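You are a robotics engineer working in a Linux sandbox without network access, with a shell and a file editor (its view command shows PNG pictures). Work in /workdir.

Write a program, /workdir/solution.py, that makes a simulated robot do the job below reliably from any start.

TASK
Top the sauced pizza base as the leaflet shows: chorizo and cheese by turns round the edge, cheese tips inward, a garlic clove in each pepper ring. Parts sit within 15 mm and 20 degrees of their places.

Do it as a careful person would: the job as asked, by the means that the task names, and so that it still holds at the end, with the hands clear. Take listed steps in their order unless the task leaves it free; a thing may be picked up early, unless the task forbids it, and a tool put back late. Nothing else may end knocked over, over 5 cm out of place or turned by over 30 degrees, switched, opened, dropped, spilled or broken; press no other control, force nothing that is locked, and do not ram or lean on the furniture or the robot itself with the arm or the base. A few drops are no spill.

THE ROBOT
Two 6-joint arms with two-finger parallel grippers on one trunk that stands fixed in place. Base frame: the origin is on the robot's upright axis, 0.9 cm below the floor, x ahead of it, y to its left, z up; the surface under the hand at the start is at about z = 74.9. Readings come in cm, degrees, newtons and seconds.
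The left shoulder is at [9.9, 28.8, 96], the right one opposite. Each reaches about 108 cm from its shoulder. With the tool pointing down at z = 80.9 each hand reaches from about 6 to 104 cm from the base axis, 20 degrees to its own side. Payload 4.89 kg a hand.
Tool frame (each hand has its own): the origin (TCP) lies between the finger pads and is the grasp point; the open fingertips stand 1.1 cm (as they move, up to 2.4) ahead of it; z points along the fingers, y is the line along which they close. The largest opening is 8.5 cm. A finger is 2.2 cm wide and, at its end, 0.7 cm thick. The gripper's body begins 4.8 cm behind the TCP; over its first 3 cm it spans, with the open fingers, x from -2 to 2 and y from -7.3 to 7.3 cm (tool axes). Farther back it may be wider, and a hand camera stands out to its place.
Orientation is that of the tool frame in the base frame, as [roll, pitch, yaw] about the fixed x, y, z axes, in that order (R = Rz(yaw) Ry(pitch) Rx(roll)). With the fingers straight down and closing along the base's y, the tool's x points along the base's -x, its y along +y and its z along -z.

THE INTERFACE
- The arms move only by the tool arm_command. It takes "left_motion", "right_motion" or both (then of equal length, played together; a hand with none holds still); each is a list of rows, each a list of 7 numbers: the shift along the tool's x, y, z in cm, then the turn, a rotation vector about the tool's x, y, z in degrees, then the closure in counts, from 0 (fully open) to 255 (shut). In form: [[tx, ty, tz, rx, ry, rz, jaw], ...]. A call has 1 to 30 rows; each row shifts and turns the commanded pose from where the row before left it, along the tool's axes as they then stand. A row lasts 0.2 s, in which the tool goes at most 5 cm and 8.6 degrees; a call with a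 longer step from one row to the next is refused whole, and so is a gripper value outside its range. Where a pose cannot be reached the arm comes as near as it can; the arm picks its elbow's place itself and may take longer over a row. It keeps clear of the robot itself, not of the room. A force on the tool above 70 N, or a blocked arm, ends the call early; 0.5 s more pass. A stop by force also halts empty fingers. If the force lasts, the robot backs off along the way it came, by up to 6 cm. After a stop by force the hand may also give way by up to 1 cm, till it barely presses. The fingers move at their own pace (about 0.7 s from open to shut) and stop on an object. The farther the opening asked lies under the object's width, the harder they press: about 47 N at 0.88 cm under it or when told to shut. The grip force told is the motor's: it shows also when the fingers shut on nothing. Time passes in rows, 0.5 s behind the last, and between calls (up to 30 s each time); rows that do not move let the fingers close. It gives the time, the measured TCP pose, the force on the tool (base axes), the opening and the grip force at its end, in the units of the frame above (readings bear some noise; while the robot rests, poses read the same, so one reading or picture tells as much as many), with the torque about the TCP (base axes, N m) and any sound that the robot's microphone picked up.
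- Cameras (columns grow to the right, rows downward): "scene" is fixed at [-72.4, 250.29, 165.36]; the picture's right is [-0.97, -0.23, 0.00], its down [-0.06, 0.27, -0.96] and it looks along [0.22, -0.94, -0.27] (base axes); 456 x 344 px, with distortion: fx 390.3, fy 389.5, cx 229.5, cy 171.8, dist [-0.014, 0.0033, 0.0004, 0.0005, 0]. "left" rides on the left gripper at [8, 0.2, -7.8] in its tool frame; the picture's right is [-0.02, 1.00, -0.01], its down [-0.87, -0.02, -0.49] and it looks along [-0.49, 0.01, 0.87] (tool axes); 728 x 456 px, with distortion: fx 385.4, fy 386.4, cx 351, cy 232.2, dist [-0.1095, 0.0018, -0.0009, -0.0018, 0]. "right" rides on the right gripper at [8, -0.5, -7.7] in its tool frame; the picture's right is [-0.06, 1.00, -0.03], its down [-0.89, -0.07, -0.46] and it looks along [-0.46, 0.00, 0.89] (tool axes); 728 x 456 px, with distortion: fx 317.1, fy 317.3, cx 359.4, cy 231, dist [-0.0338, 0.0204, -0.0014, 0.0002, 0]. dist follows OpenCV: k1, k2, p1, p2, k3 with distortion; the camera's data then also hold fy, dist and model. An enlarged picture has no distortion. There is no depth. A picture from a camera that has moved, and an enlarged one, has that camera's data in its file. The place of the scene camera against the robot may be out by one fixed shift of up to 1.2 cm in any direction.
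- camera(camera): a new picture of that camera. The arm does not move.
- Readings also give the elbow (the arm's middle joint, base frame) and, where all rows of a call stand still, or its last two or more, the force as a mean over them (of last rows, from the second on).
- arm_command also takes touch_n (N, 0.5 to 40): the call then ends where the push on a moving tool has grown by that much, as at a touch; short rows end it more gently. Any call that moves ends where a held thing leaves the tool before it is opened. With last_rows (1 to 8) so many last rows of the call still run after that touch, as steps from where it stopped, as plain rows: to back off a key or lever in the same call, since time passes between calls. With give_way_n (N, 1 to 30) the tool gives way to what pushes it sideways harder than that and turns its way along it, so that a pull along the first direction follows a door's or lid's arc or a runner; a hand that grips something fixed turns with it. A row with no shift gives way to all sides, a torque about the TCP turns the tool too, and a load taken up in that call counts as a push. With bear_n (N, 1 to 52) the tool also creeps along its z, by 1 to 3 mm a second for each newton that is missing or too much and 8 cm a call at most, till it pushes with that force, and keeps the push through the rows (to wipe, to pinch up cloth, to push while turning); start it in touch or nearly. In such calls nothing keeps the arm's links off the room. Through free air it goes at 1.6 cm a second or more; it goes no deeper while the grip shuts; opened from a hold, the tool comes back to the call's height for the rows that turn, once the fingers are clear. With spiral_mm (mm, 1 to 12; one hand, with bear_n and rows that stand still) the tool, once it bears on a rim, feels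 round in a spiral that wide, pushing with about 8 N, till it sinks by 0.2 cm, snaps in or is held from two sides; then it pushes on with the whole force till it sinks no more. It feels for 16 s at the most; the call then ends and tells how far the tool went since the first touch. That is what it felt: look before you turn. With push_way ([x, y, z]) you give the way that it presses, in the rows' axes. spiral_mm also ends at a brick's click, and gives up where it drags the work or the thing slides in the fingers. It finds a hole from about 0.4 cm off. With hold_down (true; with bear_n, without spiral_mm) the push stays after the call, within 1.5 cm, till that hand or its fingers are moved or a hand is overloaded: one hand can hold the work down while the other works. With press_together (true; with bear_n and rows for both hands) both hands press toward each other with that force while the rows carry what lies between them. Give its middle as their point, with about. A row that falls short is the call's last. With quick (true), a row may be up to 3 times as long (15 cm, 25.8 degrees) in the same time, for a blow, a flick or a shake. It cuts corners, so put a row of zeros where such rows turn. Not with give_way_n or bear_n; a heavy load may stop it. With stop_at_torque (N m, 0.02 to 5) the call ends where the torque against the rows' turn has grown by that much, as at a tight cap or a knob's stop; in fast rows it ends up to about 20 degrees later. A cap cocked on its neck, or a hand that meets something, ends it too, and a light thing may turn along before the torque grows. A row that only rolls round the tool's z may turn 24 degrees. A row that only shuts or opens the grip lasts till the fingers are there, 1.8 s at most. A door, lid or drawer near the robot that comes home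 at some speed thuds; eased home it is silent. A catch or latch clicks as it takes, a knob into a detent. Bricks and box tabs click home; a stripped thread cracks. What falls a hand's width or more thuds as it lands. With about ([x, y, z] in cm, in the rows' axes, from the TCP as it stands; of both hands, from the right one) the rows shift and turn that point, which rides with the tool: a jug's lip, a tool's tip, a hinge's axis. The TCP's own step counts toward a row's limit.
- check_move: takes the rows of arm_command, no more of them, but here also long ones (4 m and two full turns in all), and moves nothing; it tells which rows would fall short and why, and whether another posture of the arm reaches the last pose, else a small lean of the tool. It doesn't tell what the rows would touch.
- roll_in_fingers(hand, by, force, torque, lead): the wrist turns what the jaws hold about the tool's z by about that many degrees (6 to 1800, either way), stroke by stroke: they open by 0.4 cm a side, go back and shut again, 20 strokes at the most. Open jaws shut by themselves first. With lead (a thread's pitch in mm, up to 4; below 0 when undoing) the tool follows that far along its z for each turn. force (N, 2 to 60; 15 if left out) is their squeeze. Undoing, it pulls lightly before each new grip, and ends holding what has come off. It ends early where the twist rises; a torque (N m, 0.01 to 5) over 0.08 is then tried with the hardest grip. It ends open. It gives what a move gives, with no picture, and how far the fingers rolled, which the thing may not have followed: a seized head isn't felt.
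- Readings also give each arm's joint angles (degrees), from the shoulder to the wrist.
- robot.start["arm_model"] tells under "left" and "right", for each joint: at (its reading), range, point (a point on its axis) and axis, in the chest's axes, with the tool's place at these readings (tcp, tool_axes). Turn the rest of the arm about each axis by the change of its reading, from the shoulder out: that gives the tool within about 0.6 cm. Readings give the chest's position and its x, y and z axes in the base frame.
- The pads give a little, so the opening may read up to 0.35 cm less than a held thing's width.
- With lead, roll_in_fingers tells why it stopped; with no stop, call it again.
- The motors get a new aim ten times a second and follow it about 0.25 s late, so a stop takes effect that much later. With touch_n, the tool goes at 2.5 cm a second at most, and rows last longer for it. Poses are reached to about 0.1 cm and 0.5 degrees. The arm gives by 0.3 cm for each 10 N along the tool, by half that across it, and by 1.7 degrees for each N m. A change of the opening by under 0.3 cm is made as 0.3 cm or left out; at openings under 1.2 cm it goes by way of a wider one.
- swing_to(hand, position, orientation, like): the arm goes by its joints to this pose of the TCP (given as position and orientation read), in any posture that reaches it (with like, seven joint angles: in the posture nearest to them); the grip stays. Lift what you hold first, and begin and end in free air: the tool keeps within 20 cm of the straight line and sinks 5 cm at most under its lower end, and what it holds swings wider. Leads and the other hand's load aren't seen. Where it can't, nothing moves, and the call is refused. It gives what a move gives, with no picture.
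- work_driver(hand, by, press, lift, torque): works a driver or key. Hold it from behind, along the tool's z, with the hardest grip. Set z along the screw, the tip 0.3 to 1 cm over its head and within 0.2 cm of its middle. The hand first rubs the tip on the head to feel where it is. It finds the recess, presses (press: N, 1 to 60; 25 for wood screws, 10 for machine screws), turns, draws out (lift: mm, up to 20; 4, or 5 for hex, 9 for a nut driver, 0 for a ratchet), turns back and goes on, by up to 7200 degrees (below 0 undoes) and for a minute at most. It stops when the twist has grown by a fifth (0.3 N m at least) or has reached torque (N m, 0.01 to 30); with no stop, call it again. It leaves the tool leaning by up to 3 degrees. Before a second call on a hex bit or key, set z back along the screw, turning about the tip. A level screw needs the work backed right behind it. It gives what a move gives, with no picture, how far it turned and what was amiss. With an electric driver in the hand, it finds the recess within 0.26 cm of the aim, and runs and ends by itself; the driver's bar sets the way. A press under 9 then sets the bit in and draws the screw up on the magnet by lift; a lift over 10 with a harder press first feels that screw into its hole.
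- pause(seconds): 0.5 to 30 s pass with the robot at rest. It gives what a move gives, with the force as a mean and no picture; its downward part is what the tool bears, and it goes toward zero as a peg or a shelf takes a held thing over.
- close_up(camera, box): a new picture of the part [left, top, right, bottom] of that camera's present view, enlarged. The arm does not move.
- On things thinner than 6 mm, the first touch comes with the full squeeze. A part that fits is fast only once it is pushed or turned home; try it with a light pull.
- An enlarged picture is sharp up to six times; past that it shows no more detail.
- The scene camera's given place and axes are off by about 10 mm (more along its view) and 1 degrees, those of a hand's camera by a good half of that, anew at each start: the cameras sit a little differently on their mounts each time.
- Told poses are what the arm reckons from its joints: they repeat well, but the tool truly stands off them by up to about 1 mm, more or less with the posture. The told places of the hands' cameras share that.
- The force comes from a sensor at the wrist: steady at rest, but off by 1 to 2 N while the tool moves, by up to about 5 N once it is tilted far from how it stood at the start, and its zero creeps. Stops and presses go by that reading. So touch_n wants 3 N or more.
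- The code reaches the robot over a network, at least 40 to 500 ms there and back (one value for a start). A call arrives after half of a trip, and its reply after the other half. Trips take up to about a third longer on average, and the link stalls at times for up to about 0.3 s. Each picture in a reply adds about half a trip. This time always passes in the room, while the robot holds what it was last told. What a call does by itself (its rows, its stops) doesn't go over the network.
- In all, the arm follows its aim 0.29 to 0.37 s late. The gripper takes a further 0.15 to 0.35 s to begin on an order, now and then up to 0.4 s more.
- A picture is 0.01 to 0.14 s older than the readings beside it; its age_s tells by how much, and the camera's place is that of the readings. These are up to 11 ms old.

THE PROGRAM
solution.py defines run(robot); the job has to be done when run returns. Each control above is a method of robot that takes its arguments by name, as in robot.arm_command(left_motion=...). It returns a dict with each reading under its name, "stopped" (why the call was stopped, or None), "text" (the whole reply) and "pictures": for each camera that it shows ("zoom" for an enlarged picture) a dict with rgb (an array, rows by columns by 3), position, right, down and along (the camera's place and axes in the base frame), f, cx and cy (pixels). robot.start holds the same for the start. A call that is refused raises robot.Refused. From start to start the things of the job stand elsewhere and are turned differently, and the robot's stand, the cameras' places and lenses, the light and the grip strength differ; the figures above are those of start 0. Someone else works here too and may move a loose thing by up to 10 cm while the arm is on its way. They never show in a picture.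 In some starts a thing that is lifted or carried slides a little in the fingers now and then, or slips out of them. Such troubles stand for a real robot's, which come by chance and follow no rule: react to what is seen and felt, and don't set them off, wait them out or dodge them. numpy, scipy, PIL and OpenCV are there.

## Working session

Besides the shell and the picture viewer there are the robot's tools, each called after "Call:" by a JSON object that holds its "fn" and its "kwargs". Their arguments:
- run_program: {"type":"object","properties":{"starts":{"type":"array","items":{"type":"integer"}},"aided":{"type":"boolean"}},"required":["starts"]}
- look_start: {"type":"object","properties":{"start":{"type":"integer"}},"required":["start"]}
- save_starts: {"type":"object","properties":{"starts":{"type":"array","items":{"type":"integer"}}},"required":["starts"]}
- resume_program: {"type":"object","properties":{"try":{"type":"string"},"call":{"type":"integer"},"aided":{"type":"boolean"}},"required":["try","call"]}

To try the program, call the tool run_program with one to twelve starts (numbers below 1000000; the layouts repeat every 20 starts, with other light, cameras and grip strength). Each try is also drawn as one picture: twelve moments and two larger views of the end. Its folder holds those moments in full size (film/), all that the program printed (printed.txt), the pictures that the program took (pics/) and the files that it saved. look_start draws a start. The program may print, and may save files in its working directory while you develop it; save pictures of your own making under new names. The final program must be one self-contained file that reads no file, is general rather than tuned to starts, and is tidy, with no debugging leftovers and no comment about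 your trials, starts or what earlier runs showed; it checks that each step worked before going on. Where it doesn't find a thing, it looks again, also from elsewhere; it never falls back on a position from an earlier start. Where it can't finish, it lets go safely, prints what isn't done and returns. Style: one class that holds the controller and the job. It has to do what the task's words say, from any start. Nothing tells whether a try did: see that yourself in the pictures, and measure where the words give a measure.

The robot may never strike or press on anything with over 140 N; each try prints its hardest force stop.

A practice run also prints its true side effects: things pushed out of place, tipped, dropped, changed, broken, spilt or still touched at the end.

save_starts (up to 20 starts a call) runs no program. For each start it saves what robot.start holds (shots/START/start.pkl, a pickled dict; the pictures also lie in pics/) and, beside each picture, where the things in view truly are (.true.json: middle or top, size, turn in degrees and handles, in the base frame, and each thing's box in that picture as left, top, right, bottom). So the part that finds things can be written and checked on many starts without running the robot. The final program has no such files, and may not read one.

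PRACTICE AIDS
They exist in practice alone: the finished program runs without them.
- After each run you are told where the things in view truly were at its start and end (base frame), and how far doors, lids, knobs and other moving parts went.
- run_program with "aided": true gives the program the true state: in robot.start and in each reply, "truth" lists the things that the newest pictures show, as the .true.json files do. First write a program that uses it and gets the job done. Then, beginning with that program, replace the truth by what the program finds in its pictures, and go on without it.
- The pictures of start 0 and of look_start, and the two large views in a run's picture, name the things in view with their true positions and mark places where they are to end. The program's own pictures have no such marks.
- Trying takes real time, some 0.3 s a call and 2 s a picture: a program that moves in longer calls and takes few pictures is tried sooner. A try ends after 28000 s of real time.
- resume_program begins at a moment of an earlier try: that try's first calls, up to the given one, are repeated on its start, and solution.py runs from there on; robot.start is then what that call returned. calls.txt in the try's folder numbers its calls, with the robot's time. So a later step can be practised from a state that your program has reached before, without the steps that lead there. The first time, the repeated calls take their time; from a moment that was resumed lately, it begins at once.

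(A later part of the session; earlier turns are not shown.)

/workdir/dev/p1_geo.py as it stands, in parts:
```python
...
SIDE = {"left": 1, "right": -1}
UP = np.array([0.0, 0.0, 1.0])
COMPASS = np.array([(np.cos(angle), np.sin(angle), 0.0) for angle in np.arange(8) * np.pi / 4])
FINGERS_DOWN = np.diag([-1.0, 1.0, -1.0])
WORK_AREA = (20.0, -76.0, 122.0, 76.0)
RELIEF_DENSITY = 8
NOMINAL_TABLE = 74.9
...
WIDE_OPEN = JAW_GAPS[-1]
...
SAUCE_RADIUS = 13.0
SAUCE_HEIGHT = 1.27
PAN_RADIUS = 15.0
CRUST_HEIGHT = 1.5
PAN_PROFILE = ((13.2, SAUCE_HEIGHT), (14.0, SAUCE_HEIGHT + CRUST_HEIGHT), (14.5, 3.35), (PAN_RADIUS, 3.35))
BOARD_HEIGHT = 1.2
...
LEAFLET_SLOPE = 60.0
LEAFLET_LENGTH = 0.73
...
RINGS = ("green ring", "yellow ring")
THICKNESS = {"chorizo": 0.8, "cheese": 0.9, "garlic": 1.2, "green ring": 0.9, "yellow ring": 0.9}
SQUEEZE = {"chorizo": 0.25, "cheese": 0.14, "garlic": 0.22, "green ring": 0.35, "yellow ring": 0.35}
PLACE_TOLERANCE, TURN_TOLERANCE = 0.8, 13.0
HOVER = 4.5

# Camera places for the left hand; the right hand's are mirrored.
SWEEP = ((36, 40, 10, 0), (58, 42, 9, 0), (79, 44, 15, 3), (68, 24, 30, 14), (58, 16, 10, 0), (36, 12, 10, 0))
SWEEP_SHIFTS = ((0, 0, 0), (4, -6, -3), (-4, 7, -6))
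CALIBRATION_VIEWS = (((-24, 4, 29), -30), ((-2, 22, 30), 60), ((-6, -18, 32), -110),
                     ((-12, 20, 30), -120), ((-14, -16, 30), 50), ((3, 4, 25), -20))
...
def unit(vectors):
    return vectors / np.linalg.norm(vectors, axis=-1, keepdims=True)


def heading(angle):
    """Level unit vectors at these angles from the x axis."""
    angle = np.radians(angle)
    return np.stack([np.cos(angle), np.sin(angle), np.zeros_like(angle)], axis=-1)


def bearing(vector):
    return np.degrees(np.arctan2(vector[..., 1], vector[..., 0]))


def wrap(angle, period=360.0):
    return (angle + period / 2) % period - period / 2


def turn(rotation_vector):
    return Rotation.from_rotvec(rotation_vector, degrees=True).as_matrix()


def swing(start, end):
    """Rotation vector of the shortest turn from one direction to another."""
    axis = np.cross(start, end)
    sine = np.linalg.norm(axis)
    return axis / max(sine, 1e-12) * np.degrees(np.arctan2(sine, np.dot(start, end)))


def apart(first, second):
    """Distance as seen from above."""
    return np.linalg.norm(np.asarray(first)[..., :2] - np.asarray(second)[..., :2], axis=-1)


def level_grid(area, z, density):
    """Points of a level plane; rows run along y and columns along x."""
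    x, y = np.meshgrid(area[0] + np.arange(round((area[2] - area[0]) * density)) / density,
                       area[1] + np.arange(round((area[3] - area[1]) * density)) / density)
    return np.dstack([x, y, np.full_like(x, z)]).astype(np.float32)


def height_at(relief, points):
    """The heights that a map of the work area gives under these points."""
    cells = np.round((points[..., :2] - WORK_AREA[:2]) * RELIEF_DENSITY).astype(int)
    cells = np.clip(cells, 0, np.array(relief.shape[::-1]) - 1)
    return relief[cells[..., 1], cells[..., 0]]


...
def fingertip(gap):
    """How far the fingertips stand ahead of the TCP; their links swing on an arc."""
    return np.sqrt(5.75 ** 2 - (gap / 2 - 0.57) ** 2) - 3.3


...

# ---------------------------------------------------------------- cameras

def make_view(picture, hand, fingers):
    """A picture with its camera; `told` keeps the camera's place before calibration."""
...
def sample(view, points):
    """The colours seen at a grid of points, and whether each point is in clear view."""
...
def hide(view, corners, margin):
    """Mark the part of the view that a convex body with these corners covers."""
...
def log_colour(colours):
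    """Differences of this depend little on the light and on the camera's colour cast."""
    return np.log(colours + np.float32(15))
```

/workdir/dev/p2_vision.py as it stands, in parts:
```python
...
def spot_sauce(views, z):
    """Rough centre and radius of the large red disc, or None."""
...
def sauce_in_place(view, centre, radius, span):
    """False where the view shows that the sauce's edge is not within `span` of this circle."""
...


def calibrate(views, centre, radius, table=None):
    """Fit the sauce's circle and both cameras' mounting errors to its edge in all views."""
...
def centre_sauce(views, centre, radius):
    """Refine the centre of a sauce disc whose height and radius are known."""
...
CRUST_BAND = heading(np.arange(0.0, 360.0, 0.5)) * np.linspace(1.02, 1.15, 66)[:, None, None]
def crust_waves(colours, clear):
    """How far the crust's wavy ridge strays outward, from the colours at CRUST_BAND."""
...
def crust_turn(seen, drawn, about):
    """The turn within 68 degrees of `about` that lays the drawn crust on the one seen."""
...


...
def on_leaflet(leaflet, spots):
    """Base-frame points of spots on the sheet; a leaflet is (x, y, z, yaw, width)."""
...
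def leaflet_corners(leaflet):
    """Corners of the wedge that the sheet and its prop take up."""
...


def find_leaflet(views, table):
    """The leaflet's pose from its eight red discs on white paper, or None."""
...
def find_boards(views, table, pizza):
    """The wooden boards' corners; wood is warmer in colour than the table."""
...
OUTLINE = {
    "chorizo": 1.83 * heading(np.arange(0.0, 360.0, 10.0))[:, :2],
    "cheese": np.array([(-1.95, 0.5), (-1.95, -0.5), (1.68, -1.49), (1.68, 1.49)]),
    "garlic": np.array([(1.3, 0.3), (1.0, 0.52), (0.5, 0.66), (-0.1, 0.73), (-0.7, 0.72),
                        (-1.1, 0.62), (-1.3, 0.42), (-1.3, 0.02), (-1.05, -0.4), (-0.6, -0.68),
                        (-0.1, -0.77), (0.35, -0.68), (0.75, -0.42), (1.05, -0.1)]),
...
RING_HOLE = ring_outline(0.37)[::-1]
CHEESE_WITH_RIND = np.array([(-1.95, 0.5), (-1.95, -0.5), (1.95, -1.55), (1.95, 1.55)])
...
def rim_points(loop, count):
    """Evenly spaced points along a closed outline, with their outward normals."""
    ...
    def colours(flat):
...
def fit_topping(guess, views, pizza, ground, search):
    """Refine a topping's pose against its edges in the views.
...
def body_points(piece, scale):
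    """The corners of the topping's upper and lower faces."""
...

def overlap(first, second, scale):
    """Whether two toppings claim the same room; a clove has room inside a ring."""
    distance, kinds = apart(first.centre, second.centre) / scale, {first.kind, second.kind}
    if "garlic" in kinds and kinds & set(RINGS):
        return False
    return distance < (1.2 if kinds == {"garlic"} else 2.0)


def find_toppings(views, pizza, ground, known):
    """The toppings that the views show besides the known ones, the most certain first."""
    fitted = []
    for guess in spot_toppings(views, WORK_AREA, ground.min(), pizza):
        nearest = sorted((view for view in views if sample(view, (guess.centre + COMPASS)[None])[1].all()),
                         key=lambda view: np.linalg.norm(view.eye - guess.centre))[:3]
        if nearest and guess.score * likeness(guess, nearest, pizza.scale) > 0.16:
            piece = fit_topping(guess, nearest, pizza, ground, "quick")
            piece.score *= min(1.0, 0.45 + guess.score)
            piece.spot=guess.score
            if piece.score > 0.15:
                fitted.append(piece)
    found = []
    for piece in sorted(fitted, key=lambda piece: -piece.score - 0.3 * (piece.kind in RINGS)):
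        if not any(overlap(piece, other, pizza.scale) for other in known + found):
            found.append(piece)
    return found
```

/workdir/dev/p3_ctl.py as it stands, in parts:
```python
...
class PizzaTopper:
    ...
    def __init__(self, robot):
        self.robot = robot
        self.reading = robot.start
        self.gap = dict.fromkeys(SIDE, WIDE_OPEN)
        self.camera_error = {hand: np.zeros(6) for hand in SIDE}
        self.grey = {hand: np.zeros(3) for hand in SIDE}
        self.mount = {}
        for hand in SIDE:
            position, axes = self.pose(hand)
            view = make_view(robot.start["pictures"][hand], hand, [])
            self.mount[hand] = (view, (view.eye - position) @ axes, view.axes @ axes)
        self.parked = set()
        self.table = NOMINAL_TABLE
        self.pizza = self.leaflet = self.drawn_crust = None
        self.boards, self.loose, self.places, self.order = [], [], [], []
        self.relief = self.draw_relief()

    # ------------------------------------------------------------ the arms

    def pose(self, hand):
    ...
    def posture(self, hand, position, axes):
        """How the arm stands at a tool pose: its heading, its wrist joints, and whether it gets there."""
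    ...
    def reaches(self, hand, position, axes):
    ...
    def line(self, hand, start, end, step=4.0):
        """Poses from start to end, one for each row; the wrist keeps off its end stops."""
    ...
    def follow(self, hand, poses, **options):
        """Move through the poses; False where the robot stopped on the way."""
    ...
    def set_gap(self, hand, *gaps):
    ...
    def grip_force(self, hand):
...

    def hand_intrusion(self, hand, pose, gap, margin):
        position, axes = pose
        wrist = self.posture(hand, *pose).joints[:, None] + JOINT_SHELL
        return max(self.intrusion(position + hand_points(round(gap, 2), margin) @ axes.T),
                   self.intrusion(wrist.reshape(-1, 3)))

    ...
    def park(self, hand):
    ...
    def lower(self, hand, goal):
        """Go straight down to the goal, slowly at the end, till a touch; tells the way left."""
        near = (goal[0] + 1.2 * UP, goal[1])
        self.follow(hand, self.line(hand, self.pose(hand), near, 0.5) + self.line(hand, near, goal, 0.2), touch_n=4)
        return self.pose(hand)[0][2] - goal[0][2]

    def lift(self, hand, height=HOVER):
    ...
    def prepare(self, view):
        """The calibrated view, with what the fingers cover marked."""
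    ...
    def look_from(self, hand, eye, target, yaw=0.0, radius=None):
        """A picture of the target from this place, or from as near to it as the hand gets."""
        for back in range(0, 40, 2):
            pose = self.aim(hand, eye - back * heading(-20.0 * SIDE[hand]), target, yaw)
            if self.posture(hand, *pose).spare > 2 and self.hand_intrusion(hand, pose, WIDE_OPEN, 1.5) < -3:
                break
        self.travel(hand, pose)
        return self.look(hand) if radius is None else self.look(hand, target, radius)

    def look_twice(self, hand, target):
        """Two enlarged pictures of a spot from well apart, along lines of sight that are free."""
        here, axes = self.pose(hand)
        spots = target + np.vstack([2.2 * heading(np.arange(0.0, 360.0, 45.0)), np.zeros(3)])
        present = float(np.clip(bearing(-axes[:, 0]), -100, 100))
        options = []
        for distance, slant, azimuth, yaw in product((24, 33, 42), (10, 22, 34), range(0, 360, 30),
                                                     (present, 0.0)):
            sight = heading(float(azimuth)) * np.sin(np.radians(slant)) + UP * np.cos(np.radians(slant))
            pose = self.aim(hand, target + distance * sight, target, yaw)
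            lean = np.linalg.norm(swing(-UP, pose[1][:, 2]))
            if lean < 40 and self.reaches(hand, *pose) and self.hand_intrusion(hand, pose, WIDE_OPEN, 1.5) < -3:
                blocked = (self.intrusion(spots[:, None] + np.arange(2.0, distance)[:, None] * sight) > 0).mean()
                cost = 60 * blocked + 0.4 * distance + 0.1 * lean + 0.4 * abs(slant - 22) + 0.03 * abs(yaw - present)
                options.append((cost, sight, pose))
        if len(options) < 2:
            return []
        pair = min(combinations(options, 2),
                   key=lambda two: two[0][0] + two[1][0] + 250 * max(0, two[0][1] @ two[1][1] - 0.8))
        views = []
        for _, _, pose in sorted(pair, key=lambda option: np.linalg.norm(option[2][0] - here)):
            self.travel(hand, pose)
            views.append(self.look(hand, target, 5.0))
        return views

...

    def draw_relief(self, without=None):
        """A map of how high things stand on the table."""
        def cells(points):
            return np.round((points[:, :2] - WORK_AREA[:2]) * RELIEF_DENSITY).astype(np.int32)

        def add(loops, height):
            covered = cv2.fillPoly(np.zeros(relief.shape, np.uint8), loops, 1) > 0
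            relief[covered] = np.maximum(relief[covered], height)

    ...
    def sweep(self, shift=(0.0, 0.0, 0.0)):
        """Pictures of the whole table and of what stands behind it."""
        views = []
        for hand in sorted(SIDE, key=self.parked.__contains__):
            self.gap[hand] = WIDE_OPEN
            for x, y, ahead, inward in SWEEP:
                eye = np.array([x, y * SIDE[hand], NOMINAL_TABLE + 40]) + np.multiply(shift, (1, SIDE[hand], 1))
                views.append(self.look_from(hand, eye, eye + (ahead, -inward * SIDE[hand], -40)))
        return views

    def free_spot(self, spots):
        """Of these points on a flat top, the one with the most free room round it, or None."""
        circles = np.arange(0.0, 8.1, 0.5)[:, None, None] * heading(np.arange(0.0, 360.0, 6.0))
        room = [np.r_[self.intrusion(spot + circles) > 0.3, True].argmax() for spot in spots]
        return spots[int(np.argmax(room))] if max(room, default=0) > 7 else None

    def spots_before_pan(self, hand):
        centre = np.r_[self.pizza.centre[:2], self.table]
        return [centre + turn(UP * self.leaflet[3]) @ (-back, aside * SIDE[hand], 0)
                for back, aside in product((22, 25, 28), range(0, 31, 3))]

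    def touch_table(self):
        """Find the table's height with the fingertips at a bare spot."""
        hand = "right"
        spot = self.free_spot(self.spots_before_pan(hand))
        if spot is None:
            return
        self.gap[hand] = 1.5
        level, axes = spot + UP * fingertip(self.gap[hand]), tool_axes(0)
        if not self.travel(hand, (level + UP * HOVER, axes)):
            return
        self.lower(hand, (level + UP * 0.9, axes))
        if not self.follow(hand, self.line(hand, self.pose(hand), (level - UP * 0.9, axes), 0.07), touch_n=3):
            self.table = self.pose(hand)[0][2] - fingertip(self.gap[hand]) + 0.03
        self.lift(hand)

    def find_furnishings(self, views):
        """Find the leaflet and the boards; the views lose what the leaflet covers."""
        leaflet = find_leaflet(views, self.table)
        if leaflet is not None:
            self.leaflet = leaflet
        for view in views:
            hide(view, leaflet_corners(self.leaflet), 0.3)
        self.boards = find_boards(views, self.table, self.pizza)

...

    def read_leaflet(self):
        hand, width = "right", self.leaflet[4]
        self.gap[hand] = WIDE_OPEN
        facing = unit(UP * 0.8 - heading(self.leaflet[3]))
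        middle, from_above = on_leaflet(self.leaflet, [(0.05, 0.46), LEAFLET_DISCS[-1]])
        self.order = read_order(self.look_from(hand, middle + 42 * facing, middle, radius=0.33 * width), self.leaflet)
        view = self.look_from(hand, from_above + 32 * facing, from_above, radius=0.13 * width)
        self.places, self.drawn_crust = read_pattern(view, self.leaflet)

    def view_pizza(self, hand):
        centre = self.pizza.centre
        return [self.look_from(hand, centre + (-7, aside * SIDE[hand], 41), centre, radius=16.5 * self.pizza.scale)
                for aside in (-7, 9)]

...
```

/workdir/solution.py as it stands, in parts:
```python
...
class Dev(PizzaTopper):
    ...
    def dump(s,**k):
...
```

```bash
cd /workdir/dev; python3 - <<'EOF'
s=open('p1_geo.py').read()
s=s.replace("WORK_AREA = (20.0, -76.0, 122.0, 76.0)","WORK_AREA = (24.0, -72.0, 122.0, 72.0)")
s=s.replace('''PLACE_TOLERANCE, TURN_TOLERANCE = 0.8, 13.0
HOVER = 4.5
''','''SYMMETRY = {"chorizo": 15, "cheese": 360, "garlic": 360, "green ring": 90, "yellow ring": 90}
PLACE_TOLERANCE, TURN_TOLERANCE = 0.65, 13.0
SEEN, SURE = 0.24, 0.3
HOVER = 4.5
PAD_WIDTH = 2.2

# Ways to hold a topping: (closing direction, x of the pads' middle, cost) in its own frame.
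RING_GRIPS = [(angle, 0.0, {0: 0, 45: 8}.get(angle % 90, 16)) for angle in np.arange(0.0, 180.0, 22.5)]
GRIPS = {"chorizo": [(angle, 0.0, 0) for angle in np.arange(0.0, 180.0, 15.0)],
         "cheese": [(0.0, 0.0, 0), (90.0, 1.1, 0), (75.0, 1.4, 0), (105.0, 1.4, 0)],
         "garlic": [(90.0, -0.1, 0), (75.0, -0.1, 12), (105.0, -0.1, 12), (0.0, 0.0, 15)],
         "green ring": RING_GRIPS, "yellow ring": RING_GRIPS}
# Free room beside the closed fingers, and what it costs to have no more than that.
ROOM_COSTS = ((1.3, 0), (0.9, 2), (0.65, 6), (0.45, 14), (0.3, 30), (0.15, 55))
REGRASP_COST = 45

''')
open('p1_geo.py','w').write(s)

s=open('p2_vision.py').read()
s=s.replace("            piece.spot=guess.score\n","").replace("(guess.centre + COMPASS)[None])[1].all())","(guess.centre + COMPASS)[None])[1].mean() > 0.6)")
s+='''

@lru_cache(maxsize=None)
def grasps(kind, scale):
    """Tool poses that hold a topping, in its own frame, the cheapest first."""
    outline = scale * rim_points(CHEESE_WITH_RIND if kind == "cheese" else OUTLINE[kind], 400)[0]
    found = []
    for (angle, anchor, cost), twin, slide, lean, height in product(
            GRIPS[kind], (0, 180), (0.0, -0.5, 0.5), (0, -15, 15, -30, 30, -45, 45), (0.18, 0.42)):
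        closing, along = heading(angle + twin), heading(angle + twin + 90)
        middle = anchor * scale * along[0] + slide
        span = outline[abs(outline @ along[:2] - middle) < PAD_WIDTH / 2] @ closing[:2]
        width = span.max() - span.min()
        axes = turn(closing * lean) @ np.column_stack([along, closing, -UP])
        low_side = -np.sign(round(axes[2, 0], 6)) * PAD_WIDTH / 2
        low_corner = (along * (middle + low_side * (1 - abs(lean) / 45)) + closing * (span.min() + width / 2)
                      + UP * (height - THICKNESS[kind] * scale / 2))
        found.append(SimpleNamespace(
            position=low_corner - axes @ (low_side, 0, fingertip(width - SQUEEZE[kind])), axes=axes, width=width,
            cost=cost + (lean / 10) ** 2 + (20 * abs(slide) + 100 * (height - 0.18)) * (1 + abs(lean) / 15)))
    return sorted(found, key=lambda grasp: grasp.cost)
'''
open('p2_vision.py','w').write(s)

s=open('p3_ctl.py').read()
a=s.index('        cells = np.round((points[..., :2] - WORK_AREA'); b=s.index('    def hand_intrusion')
s=s[:a]+"        return (height_at(self.relief, points) - points[..., 2]).max(axis=-1)\n\n"+s[b:]
s=s.replace('''        self.boards, self.loose, self.places, self.order = [], [], [], []
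        self.relief = self.draw_relief()
''','''        self.boards, self.loose, self.places, self.order = [], [], [], []
        self.mistaken, self.failed_grasps = [], []
        self.holding = None
        self.map_table()
''')
s=s.replace('''        """Go straight down to the goal, slowly at the end, till a touch; tells the way left."""
        near = (goal[0] + 1.2 * UP, goal[1])
        self.follow(hand, self.line(hand, self.pose(hand), near, 0.5) + self.line(hand, near, goal, 0.2), touch_n=4)
''','''        """Go straight to the goal below, slowly at the end, till a touch; tells the way left."""
        start = self.pose(hand)
        near = (goal[0] + 1.2 * unit(start[0] - goal[0]), goal[1])
        self.follow(hand, self.line(hand, start, near, 0.4) + self.line(hand, near, goal, 0.12), touch_n=4)
''')
s=s.replace("views.append(self.look(hand, target, 5.0))","views.append(self.look(hand, target, 6.5))")
a=s.index('    def draw_relief('); b=s.index('    def free_spot(')
s=s[:a]+'''    def laid(self):
        return [place.piece for place in self.places if place.piece]

    def map_table(self):
        """Draw how high things stand: `ground` without the toppings, `relief` with them."""
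        def cells(points):
            return np.round((points[:, :2] - WORK_AREA[:2]) * RELIEF_DENSITY).astype(np.int32)

        def add(loops, height):
            covered = cv2.fillPoly(np.zeros(relief.shape, np.uint8), loops, 1) > 0
            relief[covered] = np.maximum(relief[covered], height)

        grid = level_grid(WORK_AREA, self.table, RELIEF_DENSITY)
        relief = grid[..., 2].copy()
        for board in self.boards:
            add([cells(board)], self.table + BOARD_HEIGHT)
        if self.pizza is not None:
            pan = np.interp(apart(grid, self.pizza.centre) / self.pizza.scale, *zip(*PAN_PROFILE), right=0)
            relief = np.maximum(relief, self.table + pan * self.pizza.scale)
        self.ground = relief.copy()
        if self.leaflet is not None:
            away, width = heading(self.leaflet[3]), self.leaflet[4]
            depth = (grid - self.leaflet[:3]) @ away
            beside = abs((grid - self.leaflet[:3]) @ np.cross(away, UP)) > width / 2 + 0.2
            slope = np.radians(LEAFLET_SLOPE)
            height = np.clip((depth + 0.4) * np.tan(slope), 0, LEAFLET_LENGTH * width * np.sin(slope) + 0.5)
            relief = np.maximum(relief, self.table + np.where(depth > 0.46 * width, 100, height * ~beside))
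        for piece in self.laid() + [piece for piece in self.loose if piece.score > SURE]:
            body = body_points(piece, self.pizza.scale)
            hole = cells(piece.centre + self.pizza.scale * RING_HOLE @ piece.axes[:, :2].T)
            add([cv2.convexHull(cells(body))[:, 0]] + [hole] * (piece.kind in RINGS), body[:, 2].max())
        self.relief = relief

    def sweep(self, shift):
        """Pictures of the whole table and of what stands behind it."""
        views = []
        for hand in sorted(SIDE, key=self.parked.__contains__):
            for x, y, ahead, inward in SWEEP:
                eye = np.array([x, y * SIDE[hand], NOMINAL_TABLE + 40]) + np.multiply(shift, (1, SIDE[hand], 1))
                views.append(self.look_from(hand, eye, eye + (ahead, -inward * SIDE[hand], -40)))
            if self.leaflet is not None:
                views += self.look_beside_leaflet(hand)
        return views

    def look_beside_leaflet(self, hand):
        corner = on_leaflet(self.leaflet, (-0.5 * SIDE[hand], 0))
        frame = np.array([heading(self.leaflet[3]), heading(self.leaflet[3] + 90 * SIDE[hand]), UP])
        return [self.look_from(hand, corner + eye @ frame, corner + (11, 7, 0) @ frame)
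                for eye in ((-7, 3, 33), (-3, 17, 30))]

'''+s[b:]
s=s.replace('''        """A picture of the target from this place, or from as near to it as the hand gets."""
''','''        """A picture of the target from this place, or from as near to it as the hand gets."""
        self.gap[hand] = WIDE_OPEN
''').replace('''        here, axes = self.pose(hand)
        spots = target + np.vstack([2.2 * heading(np.arange(0.0, 360.0, 45.0)), np.zeros(3)])
''','''        self.gap[hand] = WIDE_OPEN
        here, axes = self.pose(hand)
        spots = target + np.vstack([2.2 * COMPASS, np.zeros(3)])
''')
a=s.index('    def find_furnishings('); b=s.index('    def read_leaflet(')
s=s[:a]+'''    def take_stock(self, views):
        """Find the leaflet, the boards and the loose toppings in views of the whole table."""
        leaflet = find_leaflet(views, self.table)
        if leaflet is not None:
            self.leaflet = leaflet
        for view in views:
            hide(view, leaflet_corners(self.leaflet), 0.3)
        self.boards = find_boards(views, self.table, self.pizza)
        self.map_table()
        grid = level_grid((40, -55, 100, 55), self.table, 0.5)
        bare = height_at(self.ground, grid) < self.table + 0.1
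        for hand, grey in self.grey.items():
            seen = [sample(view, grid) for view in views if view.hand == hand]
            grey[:] = np.median(np.vstack([log_colour(colours[clear & bare]) for colours, clear in seen]), axis=0)
        self.loose = find_toppings(views, self.pizza, self.ground, self.laid())
        for piece, ghost in product(self.loose, self.mistaken):
            if piece.kind == ghost.kind and apart(piece.centre, ghost.centre) < 1.0:
                piece.score *= 0.5
        self.map_table()

    def survey(self):
        """Find the pizza base and the leaflet, calibrate the cameras and map the table."""
        views, of_pan = [], []
        for shift in SWEEP_SHIFTS:
            views += self.sweep(shift)
            sauce, self.leaflet = spot_sauce(views, self.table + SAUCE_HEIGHT), find_leaflet(views, self.table)
            if sauce is not None and self.leaflet is not None:
                break
        else:
            raise RuntimeError("the pizza base or the leaflet is nowhere to be seen")
        self.map_table()
        for hand in reversed(SIDE):
            views += self.look_beside_leaflet(hand)
            for offset, yaw in CALIBRATION_VIEWS:
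                eye = sauce[0] + np.multiply(offset, (1, SIDE[hand], 1))
                of_pan.append(self.look_from(hand, eye, sauce[0], yaw * SIDE[hand]))
        for touched in (False, True):
            *sauce, self.camera_error = calibrate(views + of_pan, *sauce, self.table if touched else None)
            self.pizza = SimpleNamespace(centre=sauce[0], scale=sauce[1] / SAUCE_RADIUS, yaw=self.leaflet[3])
            self.table = sauce[0][2] - SAUCE_HEIGHT * self.pizza.scale
            self.take_stock([self.prepare(view) for view in views])
            if not touched:
                self.touch_table()

'''+s[b:]
s=s.replace('''        hand, width = "right", self.leaflet[4]
        self.gap[hand] = WIDE_OPEN
''','''        hand, width = "right", self.leaflet[4]
''')
a=s.index('    def view_pizza(')
s=s[:a]+'''    def locate_pizza(self):
        """Measure where the base stands and how it is turned; gives the pictures taken for it."""
        hand = min(SIDE, key=self.parked.__contains__)
        centre, radius = self.pizza.centre, SAUCE_RADIUS * self.pizza.scale
        for _ in range(3):
            views = [self.look_from(hand, centre + (-7, aside * SIDE[hand], 41), centre, radius=1.27 * radius)
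                     for aside in (-7, 9)]
            if all(sauce_in_place(view, centre, radius, 1.5) for view in views):
                break
            sauce = spot_sauce([self.look(hand)], centre[2])
            if sauce is not None:
                centre = sauce[0]
        centre = centre_sauce(views, centre, radius)
        if centre is None:
            raise RuntimeError("the pizza base is nowhere to be seen")
        ridge = centre + UP * CRUST_HEIGHT * self.pizza.scale + radius * CRUST_BAND
        waves = sum(crust_waves(*sample(view, ridge)) for view in views)
        yaw = crust_turn(waves, self.drawn_crust, self.pizza.yaw)
        spin = turn(UP * (yaw - self.pizza.yaw))
        for piece in self.laid():
            piece.centre, piece.axes = centre + spin @ (piece.centre - self.pizza.centre), spin @ piece.axes
        self.pizza.centre, self.pizza.yaw = centre, yaw
        self.map_table()
        return views
'''
open('p3_ctl.py','w').write(s)
EOF
cat > p4_job.py <<'EOF'

    def fit(self, guess, views, search):
        return fit_topping(guess, views, self.pizza, self.ground, search)

    def examine(self, guess):
        """Measure a topping and its loose neighbours from near by; None where it isn't there."""
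        hand = max(SIDE, key=lambda hand: SIDE[hand] * guess.centre[1] + 16 * (hand not in self.parked))
        views = self.look_twice(hand, guess.centre)
        if not views:
            return None
        for index, other in enumerate(self.loose):
            if all(sample(view, body_points(other, self.pizza.scale)[None])[1].all() for view in views):
                self.loose[index] = self.fit(other, views, "thorough")
        piece = self.fit(guess, views, "thorough")
        return piece if piece.score > SURE else None

    # ------------------------------------------------------------ picking and placing

    def rate_hold(self, hand, pose, width):
        """The cost of holding something at this tool pose, and the free room beside the fingers."""
        lean = np.linalg.norm(swing(-UP, pose[1][:, 2]))
        if lean > 55 or not (self.reaches(hand, *pose) and self.reaches(hand, *above(pose))):
            return np.inf, 0
        cost = (lean / 14) ** 2 + 0.03 * self.posture(hand, *pose).roll
        for room, price in ROOM_COSTS:
            depth = self.hand_intrusion(hand, pose, width + room, room / 2)
            if depth < 0:
                return cost + price, room
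        return (cost + 120 + 100 * depth if depth < 1.3 else np.inf), room

    def plan(self, piece, goals):
        """The cheapest hand and grasp that take the topping to one of the goals, or None."""
        best, lowest = None, np.inf
        for grasp, hand in product(grasps(piece.kind, self.pizza.scale), SIDE):
            if grasp.cost >= lowest:
                break
            pick = (piece.centre + piece.axes @ grasp.position, piece.axes @ grasp.axes)
            cost, pick_room = self.rate_hold(hand, pick, grasp.width)
            cost += grasp.cost + 5 * (hand in self.parked) + max(0, -15 - SIDE[hand] * piece.centre[1])
            cost += 40 * sum(apart(position, pick[0]) < 2 and abs(axes[:, 1] @ pick[1][:, 1]) > 0.93
                             for position, axes in self.failed_grasps)
            for goal in goals:
                if cost + goal.cost < lowest:
                    put = (goal.centre + goal.axes @ grasp.position, goal.axes @ grasp.axes)
                    put_cost, put_room = self.rate_hold(hand, put, grasp.width)
                    if cost + goal.cost + put_cost < lowest:
                        lowest = cost + goal.cost + put_cost
                        best = SimpleNamespace(hand=hand, width=grasp.width, goal=goal, cost=lowest, grasp=grasp,
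                                               pick=pick, pick_room=pick_room, put=put, put_room=put_room)
        return best

    def squeeze(self, hand, gap):
        """Close gently on a topping, a little tighter each time, till the fingers feel it."""
        for tighter in (0.0, 0.1, 0.2, 0.32):
            if tighter:
                self.set_gap(hand, gap + 0.6)
            self.set_gap(hand, gap - tighter)
            if self.grip_force(hand) > 2.0:
                return True
        return False

    def pick_up(self, piece, plan):
        """Take the topping and lift it; False where it has moved or the grasp missed."""
        hand = plan.hand
        opening = plan.width + max(plan.pick_room, 0.45)
        self.gap[hand] = min(opening + 1.0, WIDE_OPEN)
        if self.travel(hand, above(plan.pick)):
            seen = self.fit(piece, [self.look(hand, piece.centre)], "level")
            if seen.score < SEEN or not matches(seen, piece, 0.45):
                return False
            self.set_gap(hand, opening)
            if self.lower(hand, plan.pick) < 0.3 and self.squeeze(hand, plan.width - SQUEEZE[piece.kind]):
                self.holding = hand
                if self.lift(hand) and self.grip_force(hand) > 1.0:
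                    return True
            self.let_go(hand, opening)
        self.failed_grasps.append(plan.pick)
        return False

    def let_go(self, hand, opening):
        self.set_gap(hand, opening)
        self.holding = None
        self.lift(hand)

    def put_down(self, hand, pose, opening):
        """Lower what the hand holds to the pose, or onto what stops it earlier, and let go."""
        if self.lower(hand, pose) > 0.1:
            position, axes = self.pose(hand)
            self.follow(hand, [(position + 0.1 * UP, axes)] * 2)
        self.let_go(hand, opening)

    def carry(self, hand, pose):
        """Bring what the hand holds over the pose; False where it slipped out on the way."""
        for _ in range(2):
            arrived = self.travel(hand, above(pose))
            if self.grip_force(hand) < 0.8:
                self.holding = None
                return False
            if arrived:
                return True
        raise RuntimeError("the arm is blocked")

    # ------------------------------------------------------------ the job

    def goal(self, place, spin=0):
        """Where the place's topping belongs; a clove goes in the middle of its ring."""
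        yaw = self.pizza.yaw + place.angle
        centre = self.pizza.centre + self.pizza.scale * (place.radius * heading(yaw) + UP * THICKNESS[place.kind] / 2)
        for ring in self.places:
            if place.kind == "garlic" and ring.kind in RINGS and ring.angle == place.angle and ring.piece:
                centre[:2] = ring.piece.centre[:2]
        return SimpleNamespace(kind=place.kind, centre=centre, axes=turn(UP * (yaw + spin)), place=place, cost=0)

    def open_places(self, kind):
        return [place for place in self.places if place.kind == kind and not place.piece]

    def goals(self, piece):
        """The open places for the topping, and a free spot from which to take it anew."""
        kind = piece.kind
        goals = [self.goal(place, spin) for place in self.open_places(kind) for spin in range(0, 360, SYMMETRY[kind])]
        spot = self.free_spot(self.spots_before_pan())
        if spot is not None and not any(apart(piece.centre, rest) < 2 for rest in self.rests):
            centre = spot + UP * THICKNESS[kind] * self.pizza.scale / 2
            goals += [SimpleNamespace(kind=kind, centre=centre, axes=turn(UP * yaw), place=None, cost=REGRASP_COST)
                      for yaw in range(0, 360, 45)]
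        return goals

    def check_topping(self, guess, views):
        """See how a topping lies, and book it to its place or with the loose ones."""
        def place_of(piece):
            return next((place for place in self.open_places(piece.kind)
                         if matches(piece, self.goal(place), PLACE_TOLERANCE)), None)

        piece = self.fit(guess, views, "level")
        if piece.score < SURE or not place_of(piece):
            piece = self.examine(piece if piece.score > SEEN else guess)
        if piece and place_of(piece):
            place_of(piece).piece = piece
        elif piece:
            self.loose.append(piece)
        self.map_table()

    def transfer(self, piece):
        """Take a topping toward its place; whatever goes wrong, the model shows what is left to do."""
        self.map_table()
        plan = self.plan(piece, self.goals(piece))
        if plan is None:
            self.failed_grasps.append((piece.centre, np.zeros((3, 3))))
        if plan is None or not self.pick_up(piece, plan):
            self.loose.append(piece)
            return
        hand, goal = plan.hand, plan.goal
        if not self.carry(hand, plan.put):
            self.search()
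        elif goal.place and not sauce_in_place(self.look(hand), self.pizza.centre, SAUCE_RADIUS * self.pizza.scale, 0.7):
            if self.carry(hand, plan.pick):
                self.put_down(hand, plan.pick, plan.width + 0.45)
                self.loose.append(piece)
            self.inspect()
        else:
            self.put_down(hand, plan.put, plan.width + np.clip(plan.put_room, 0.35, 0.9))
            if not goal.place:
                self.rests.append(goal.centre)
            self.set_gap(hand, min(plan.width + 3.0, WIDE_OPEN))
            self.check_topping(goal, [self.look(hand, goal.centre)])

    def search(self):
        """Look the whole table over again, from other places than the last time."""
        self.searches += 1
        self.take_stock(self.sweep(SWEEP_SHIFTS[self.searches % len(SWEEP_SHIFTS)]))

    def next_topping(self, kind):
        """Take a topping of this kind off the list of loose ones and measure it; None if none is left."""
        def rank(piece):
            on_pan = piece.score > SURE and apart(piece.centre, self.pizza.centre) < PAN_RADIUS * self.pizza.scale
            misses = sum(apart(position, piece.centre) < 2.5 for position, _ in self.failed_grasps)
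            return piece.score + on_pan - 0.05 * misses

        def could_be(piece):
            return piece.kind == kind or piece.score < SURE and {piece.kind, kind} == {"cheese", "garlic"}

        for _ in range(4):
            guess = max(filter(could_be, self.loose), key=rank, default=None)
            if guess is None:
                break
            self.loose = [piece for piece in self.loose if piece is not guess]
            piece = self.examine(SimpleNamespace(kind=kind, centre=guess.centre, axes=guess.axes))
            if piece:
                return piece
            self.mistaken.append(guess)
        return None

    def lay(self, kind):
        """Fill the places of one of the leaflet's steps."""
        fruitless = 0
        for _ in range(8 + 3 * len(self.open_places(kind))):
            if not self.open_places(kind) or fruitless > len(SWEEP_SHIFTS):
                break
            piece = self.next_topping(kind)
            fruitless = 0 if piece else fruitless + 1
            if piece:
                self.transfer(piece)
            else:
                self.search()

    def inspect(self):
        """Measure the base and all that lies on it again."""
        views = self.locate_pizza()
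        for place in self.places:
            if place.piece:
                piece, place.piece = place.piece, None
                self.check_topping(piece, views)

    def work(self):
        for hand in SIDE:
            self.park(hand)
        self.survey()
        self.read_leaflet()
        self.locate_pizza()
        for kind in self.order + 2 * self.order:
            if self.open_places(kind):
                self.lay(kind)
                self.inspect()

    def finish(self):
        """Set down what is still held, clear the hands and tell what isn't done."""
        if self.holding:
            position, axes = self.pose(self.holding)
            self.put_down(self.holding, (np.r_[position[:2], self.table + 2], axes), self.gap[self.holding] + 1.0)
        for hand in SIDE:
            self.park(hand)
        missing = [place.kind for place in self.places if not place.piece]
        if missing or not self.places:
            print("Not done; still to be laid:", ", ".join(missing) or "all toppings")
        else:
            print("The pizza is topped as the leaflet shows.")


def run(robot):
    topper = PizzaTopper(robot)
    try:
        topper.work()
    except (RuntimeError, robot.Refused) as trouble:
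        print("Stopped:", trouble)
    topper.finish()
EOF
python3 - <<'EOF'
s=open('/workdir/dev/p3_ctl.py').read()
s=s.replace('''        self.mistaken, self.failed_grasps = [], []
        self.holding = None
''','''        self.mistaken, self.failed_grasps, self.rests = [], [], []
        self.holding = None
        self.searches = 0
''')
s=s.replace('''    def spots_before_pan(self, hand):
        centre = np.r_[self.pizza.centre[:2], self.table]
        return [centre + turn(UP * self.leaflet[3]) @ (-back, aside * SIDE[hand], 0)
                for back, aside in product((22, 25, 28), range(0, 31, 3))]
''','''    def spots_before_pan(self):
        centre = np.r_[self.pizza.centre[:2], self.table]
        return [centre + turn(UP * self.leaflet[3]) @ (-back, aside * side, 0)
                for aside, side, back in product(range(0, 22, 3), (-1, 1), (22, 25, 28))]
''').replace("self.spots_before_pan(hand)","self.spots_before_pan()")
open('/workdir/dev/p3_ctl.py','w').write(s)
s=open('/workdir/dev/p1_geo.py').read()
s=s.replace('''

# ---------------------------------------------------------------- cameras''','''

def above(pose):
    """The pose from which the hand comes down to this one, square to its closing direction."""
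    position, axes = pose
    return position + HOVER * unit(UP - axes[2, 1] * axes[:, 1]), axes


# ---------------------------------------------------------------- cameras''')
open('/workdir/dev/p1_geo.py','w').write(s)
s=open('/workdir/dev/p2_vision.py').read()
s=s.replace('''def overlap(''','''def matches(piece, model, tolerance):
    """Whether a topping lies where and as the model does."""
    relative = model.axes.T @ piece.axes
    angles = (np.linalg.norm(swing(UP, relative[:, 2])), abs(wrap(bearing(relative[:, 0]), SYMMETRY[piece.kind])))
    return np.linalg.norm(piece.centre - model.centre) < tolerance and max(angles) < TURN_TOLERANCE


def overlap(''')
open('/workdir/dev/p2_vision.py','w').write(s)
EOF
cat > devlog.py <<'EOF'


import pickle, time, traceback
NAME={'chorizo slice':'chorizo','sheep cheese piece':'cheese','garlic clove':'garlic','green pepper ring':'green ring','yellow pepper ring':'yellow ring'}
Base=PizzaTopper
def f1(a): return '('+' '.join('%.1f'%x for x in a)+')'
def f2(a): return '('+' '.join('%.2f'%x for x in a)+')'
def tl(axes): return np.degrees(np.arccos(np.clip(abs(axes[2,2]),0,1)))
class PizzaTopper(Base):
    def __init__(s, robot):
        s.T=[]; s.log=[]; s.tag='survey'; s.t0=time.time(); s.now=[]; s.out=open('log.txt','w'); s.n=0; s.ev=[]; s.maxgrip=0; s.maxf=0; s.fits=[]
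        class Wrap:
            start=robot.start; Refused=robot.Refused
            def __getattr__(w,n):
                def f(**k):
                    r=getattr(robot,n)(**k); s.n+=1; s.note(r)
                    if n=='arm_command':
                        s.maxgrip=max(s.maxgrip,r['left_grasp_force'],r['right_grasp_force']); s.maxf=max(s.maxf,*(np.linalg.norm(r[h+'_force']) for h in SIDE))
                        if r['stopped']: s.say('  STOP',r['stopped'][:140])
                    return r
                return f
        super().__init__(Wrap()); s.note(robot.start)
    def say(s,*a): print(f'[{s.n}/{len(s.log)}]',*a,file=s.out,flush=True)
    def event(s,*a): s.say('!!',*a); s.ev.append(f'{a[0]}@{s.n}')
    def note(s,r):
        s.now=r.get('truth') or []
        for t in s.now:
            if not any(u['name']==t['name'] and np.linalg.norm(np.subtract(u['centre'],t['centre']))<.5 for u in s.T): s.T.append(dict(t,seen=len(s.log)))
    def true(s,p):
        c=[t for t in s.now if NAME.get(t['name'])==p.kind and apart(t['centre'],p.centre)<4]
        if not c: return ''
        t=min(c,key=lambda t:apart(t['centre'],p.centre))
        return 'true-me %s yaw %.0f tilt %.0f'%(f2(t['centre']-p.centre),wrap(t['yaw']-bearing(p.axes[:,0]),SYMMETRY[p.kind]),t['tilt'])
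    def look(s,hand,target=None,radius=4.5):
        v=super().look(hand,target,radius); v.index=len(s.log)
        s.log.append(dict(hand=hand,tag=s.tag,fingers=v.fingers,P=None if target is None else list(target),truth=s.now,n=s.n)); return v
    def travel(s,hand,goal):
        ok=super().travel(hand,goal)
        if not ok and not s.reading['stopped']: s.event('short',hand,f1(goal[0]),f1(s.pose(hand)[0]),s.reading['text'][:300].replace('\n',' '))
        return ok
    def fit(s,g,views,search):
        p=super().fit(g,views,search); s.fits.append((SimpleNamespace(kind=g.kind,centre=g.centre.copy(),axes=g.axes.copy()),[v.index for v in views],search,SimpleNamespace(**vars(p))))
        s.say('  fit',search,len(views),p.kind,f1(p.centre),'d',f2(p.centre-g.centre),'yaw %.0f (%.0f) tilt %.0f score %.2f'%(bearing(p.axes[:,0]),wrap(bearing(p.axes[:,0])-bearing(g.axes[:,0]),SYMMETRY[p.kind]),tl(p.axes),p.score),p.face,s.true(p)); return p
    def examine(s,g):
        p=super().examine(g)
        if p is None: s.event('notthere',g.kind,f1(g.centre))
        return p
    def plan(s,piece,goals):
        t=time.process_time(); p=super().plan(piece,goals)
        if p is None: s.event('noplan',piece.kind,f1(piece.centre)); return p
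        s.say('PLAN',piece.kind,p.hand,'to',p.goal.place.angle if p.goal.place else 'REST','cost %.0f grasp %.0f dir %.0f w %.2f rooms %.2f %.2f leans %.0f %.0f t %.1f'%(p.cost,p.grasp.cost,bearing(p.grasp.axes[:,1])%180,p.width,p.pick_room,p.put_room,tl(p.pick[1]),tl(p.put[1]),time.process_time()-t))
        if not p.goal.place: s.ev.append(f'rest@{s.n}')
        return p
    def squeeze(s,hand,gap):
        ok=super().squeeze(hand,gap); s.say('  squeeze',ok,'ask %.2f (%.2f) gap %.2f F %.1f'%(s.gap[hand],s.gap[hand]-gap,s.reading[hand+'_finger_gap'],s.grip_force(hand))); return ok
    def lower(s,hand,goal):
        left=super().lower(hand,goal)
        if abs(left)>.08 or s.reading['stopped']: s.say('  lower left %.2f'%left,f1(s.reading[hand+'_force']))
        if left>.25 and s.places: s.event('touch')
        return left
    def pick_up(s,piece,plan):
        ok=super().pick_up(piece,plan)
        if not ok: s.event('pickfail',piece.kind)
        return ok
    def carry(s,hand,pose):
        ok=super().carry(hand,pose); s.say('  carried F %.1f'%s.grip_force(hand))
        if not ok: s.event('slip',f1(s.pose(hand)[0]))
        return ok
    def check_topping(s,g,views):
        n=len(s.laid()); super().check_topping(g,views)
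        if len(s.laid())==n and getattr(g,'place',1): s.event('off',g.kind)
    def take_stock(s,views):
        super().take_stock(views); s.say('STOCK',' '.join('%s(%.0f,%.0f)%.2f'%(p.kind[:3],*p.centre[:2],p.score) for p in s.loose))
    def search(s): s.event('search'); super().search()
    def inspect(s):
        s.say('INSPECT'); super().inspect()
    def locate_pizza(s):
        c=s.pizza.centre; v=super().locate_pizza(); s.say('PIZZA',f2(s.pizza.centre),s.pizza.yaw,'k %.3f table %.2f'%(s.pizza.scale,s.table))
        if apart(c,s.pizza.centre)>.4: s.event('panmoved')
        return v
    def work(s):
        try:
            super().work()
            s.tag='final'; s.final=s.locate_pizza()
            k=s.pizza.scale; g=level_grid((-16,-16,16,16),0,14)[::-1,::-1].transpose(1,0,2)*k@turn(UP*s.pizza.yaw).T+s.pizza.centre+UP*.8
            cv2.imwrite('top.png',sample(s.final[0],g)[0][...,::-1])
            if s.now:
                worst=[]
                for pl in s.places:
                    yaw=s.pizza.yaw+pl.angle; c=s.pizza.centre+k*pl.radius*heading(yaw)
                    m=[t for t in s.now if NAME.get(t['name'])==pl.kind and apart(t['centre'],c)<3]
                    if not m: m=[t for t in s.T if NAME.get(t['name'])==pl.kind and apart(t['centre'],c)<3][-1:]
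                    worst.append((apart(m[0]['centre'],c),abs(wrap(m[0]['yaw']-yaw,SYMMETRY[pl.kind]))*(pl.kind!='chorizo'),m[0]['tilt']) if m else (9,0,0))
                print('TRUE worst',f2(np.max(worst,axis=0)))
        except Exception: s.say(traceback.format_exc()); raise
        finally:
            pickle.dump(dict(T=s.T,log=s.log,fits=s.fits,**{n:getattr(s,n) for n in ('camera_error','grey','table','pizza','leaflet','boards','loose','places','order','drawn_crust')}),open('data.pkl','wb'))
            print('grip %.1f force %.1f real %.0fs'%(s.maxgrip,s.maxf,time.time()-s.t0),' '.join(s.ev[:30]))
EOF
cat > mk.sh <<'EOF'
cd /workdir/dev; cat p[0-9]_*.py "$@" > ../solution.py; python3 -c "exec(open('/workdir/solution.py').read())"
EOF
sh mk.sh devlog.py
```

```text
(no output)
```

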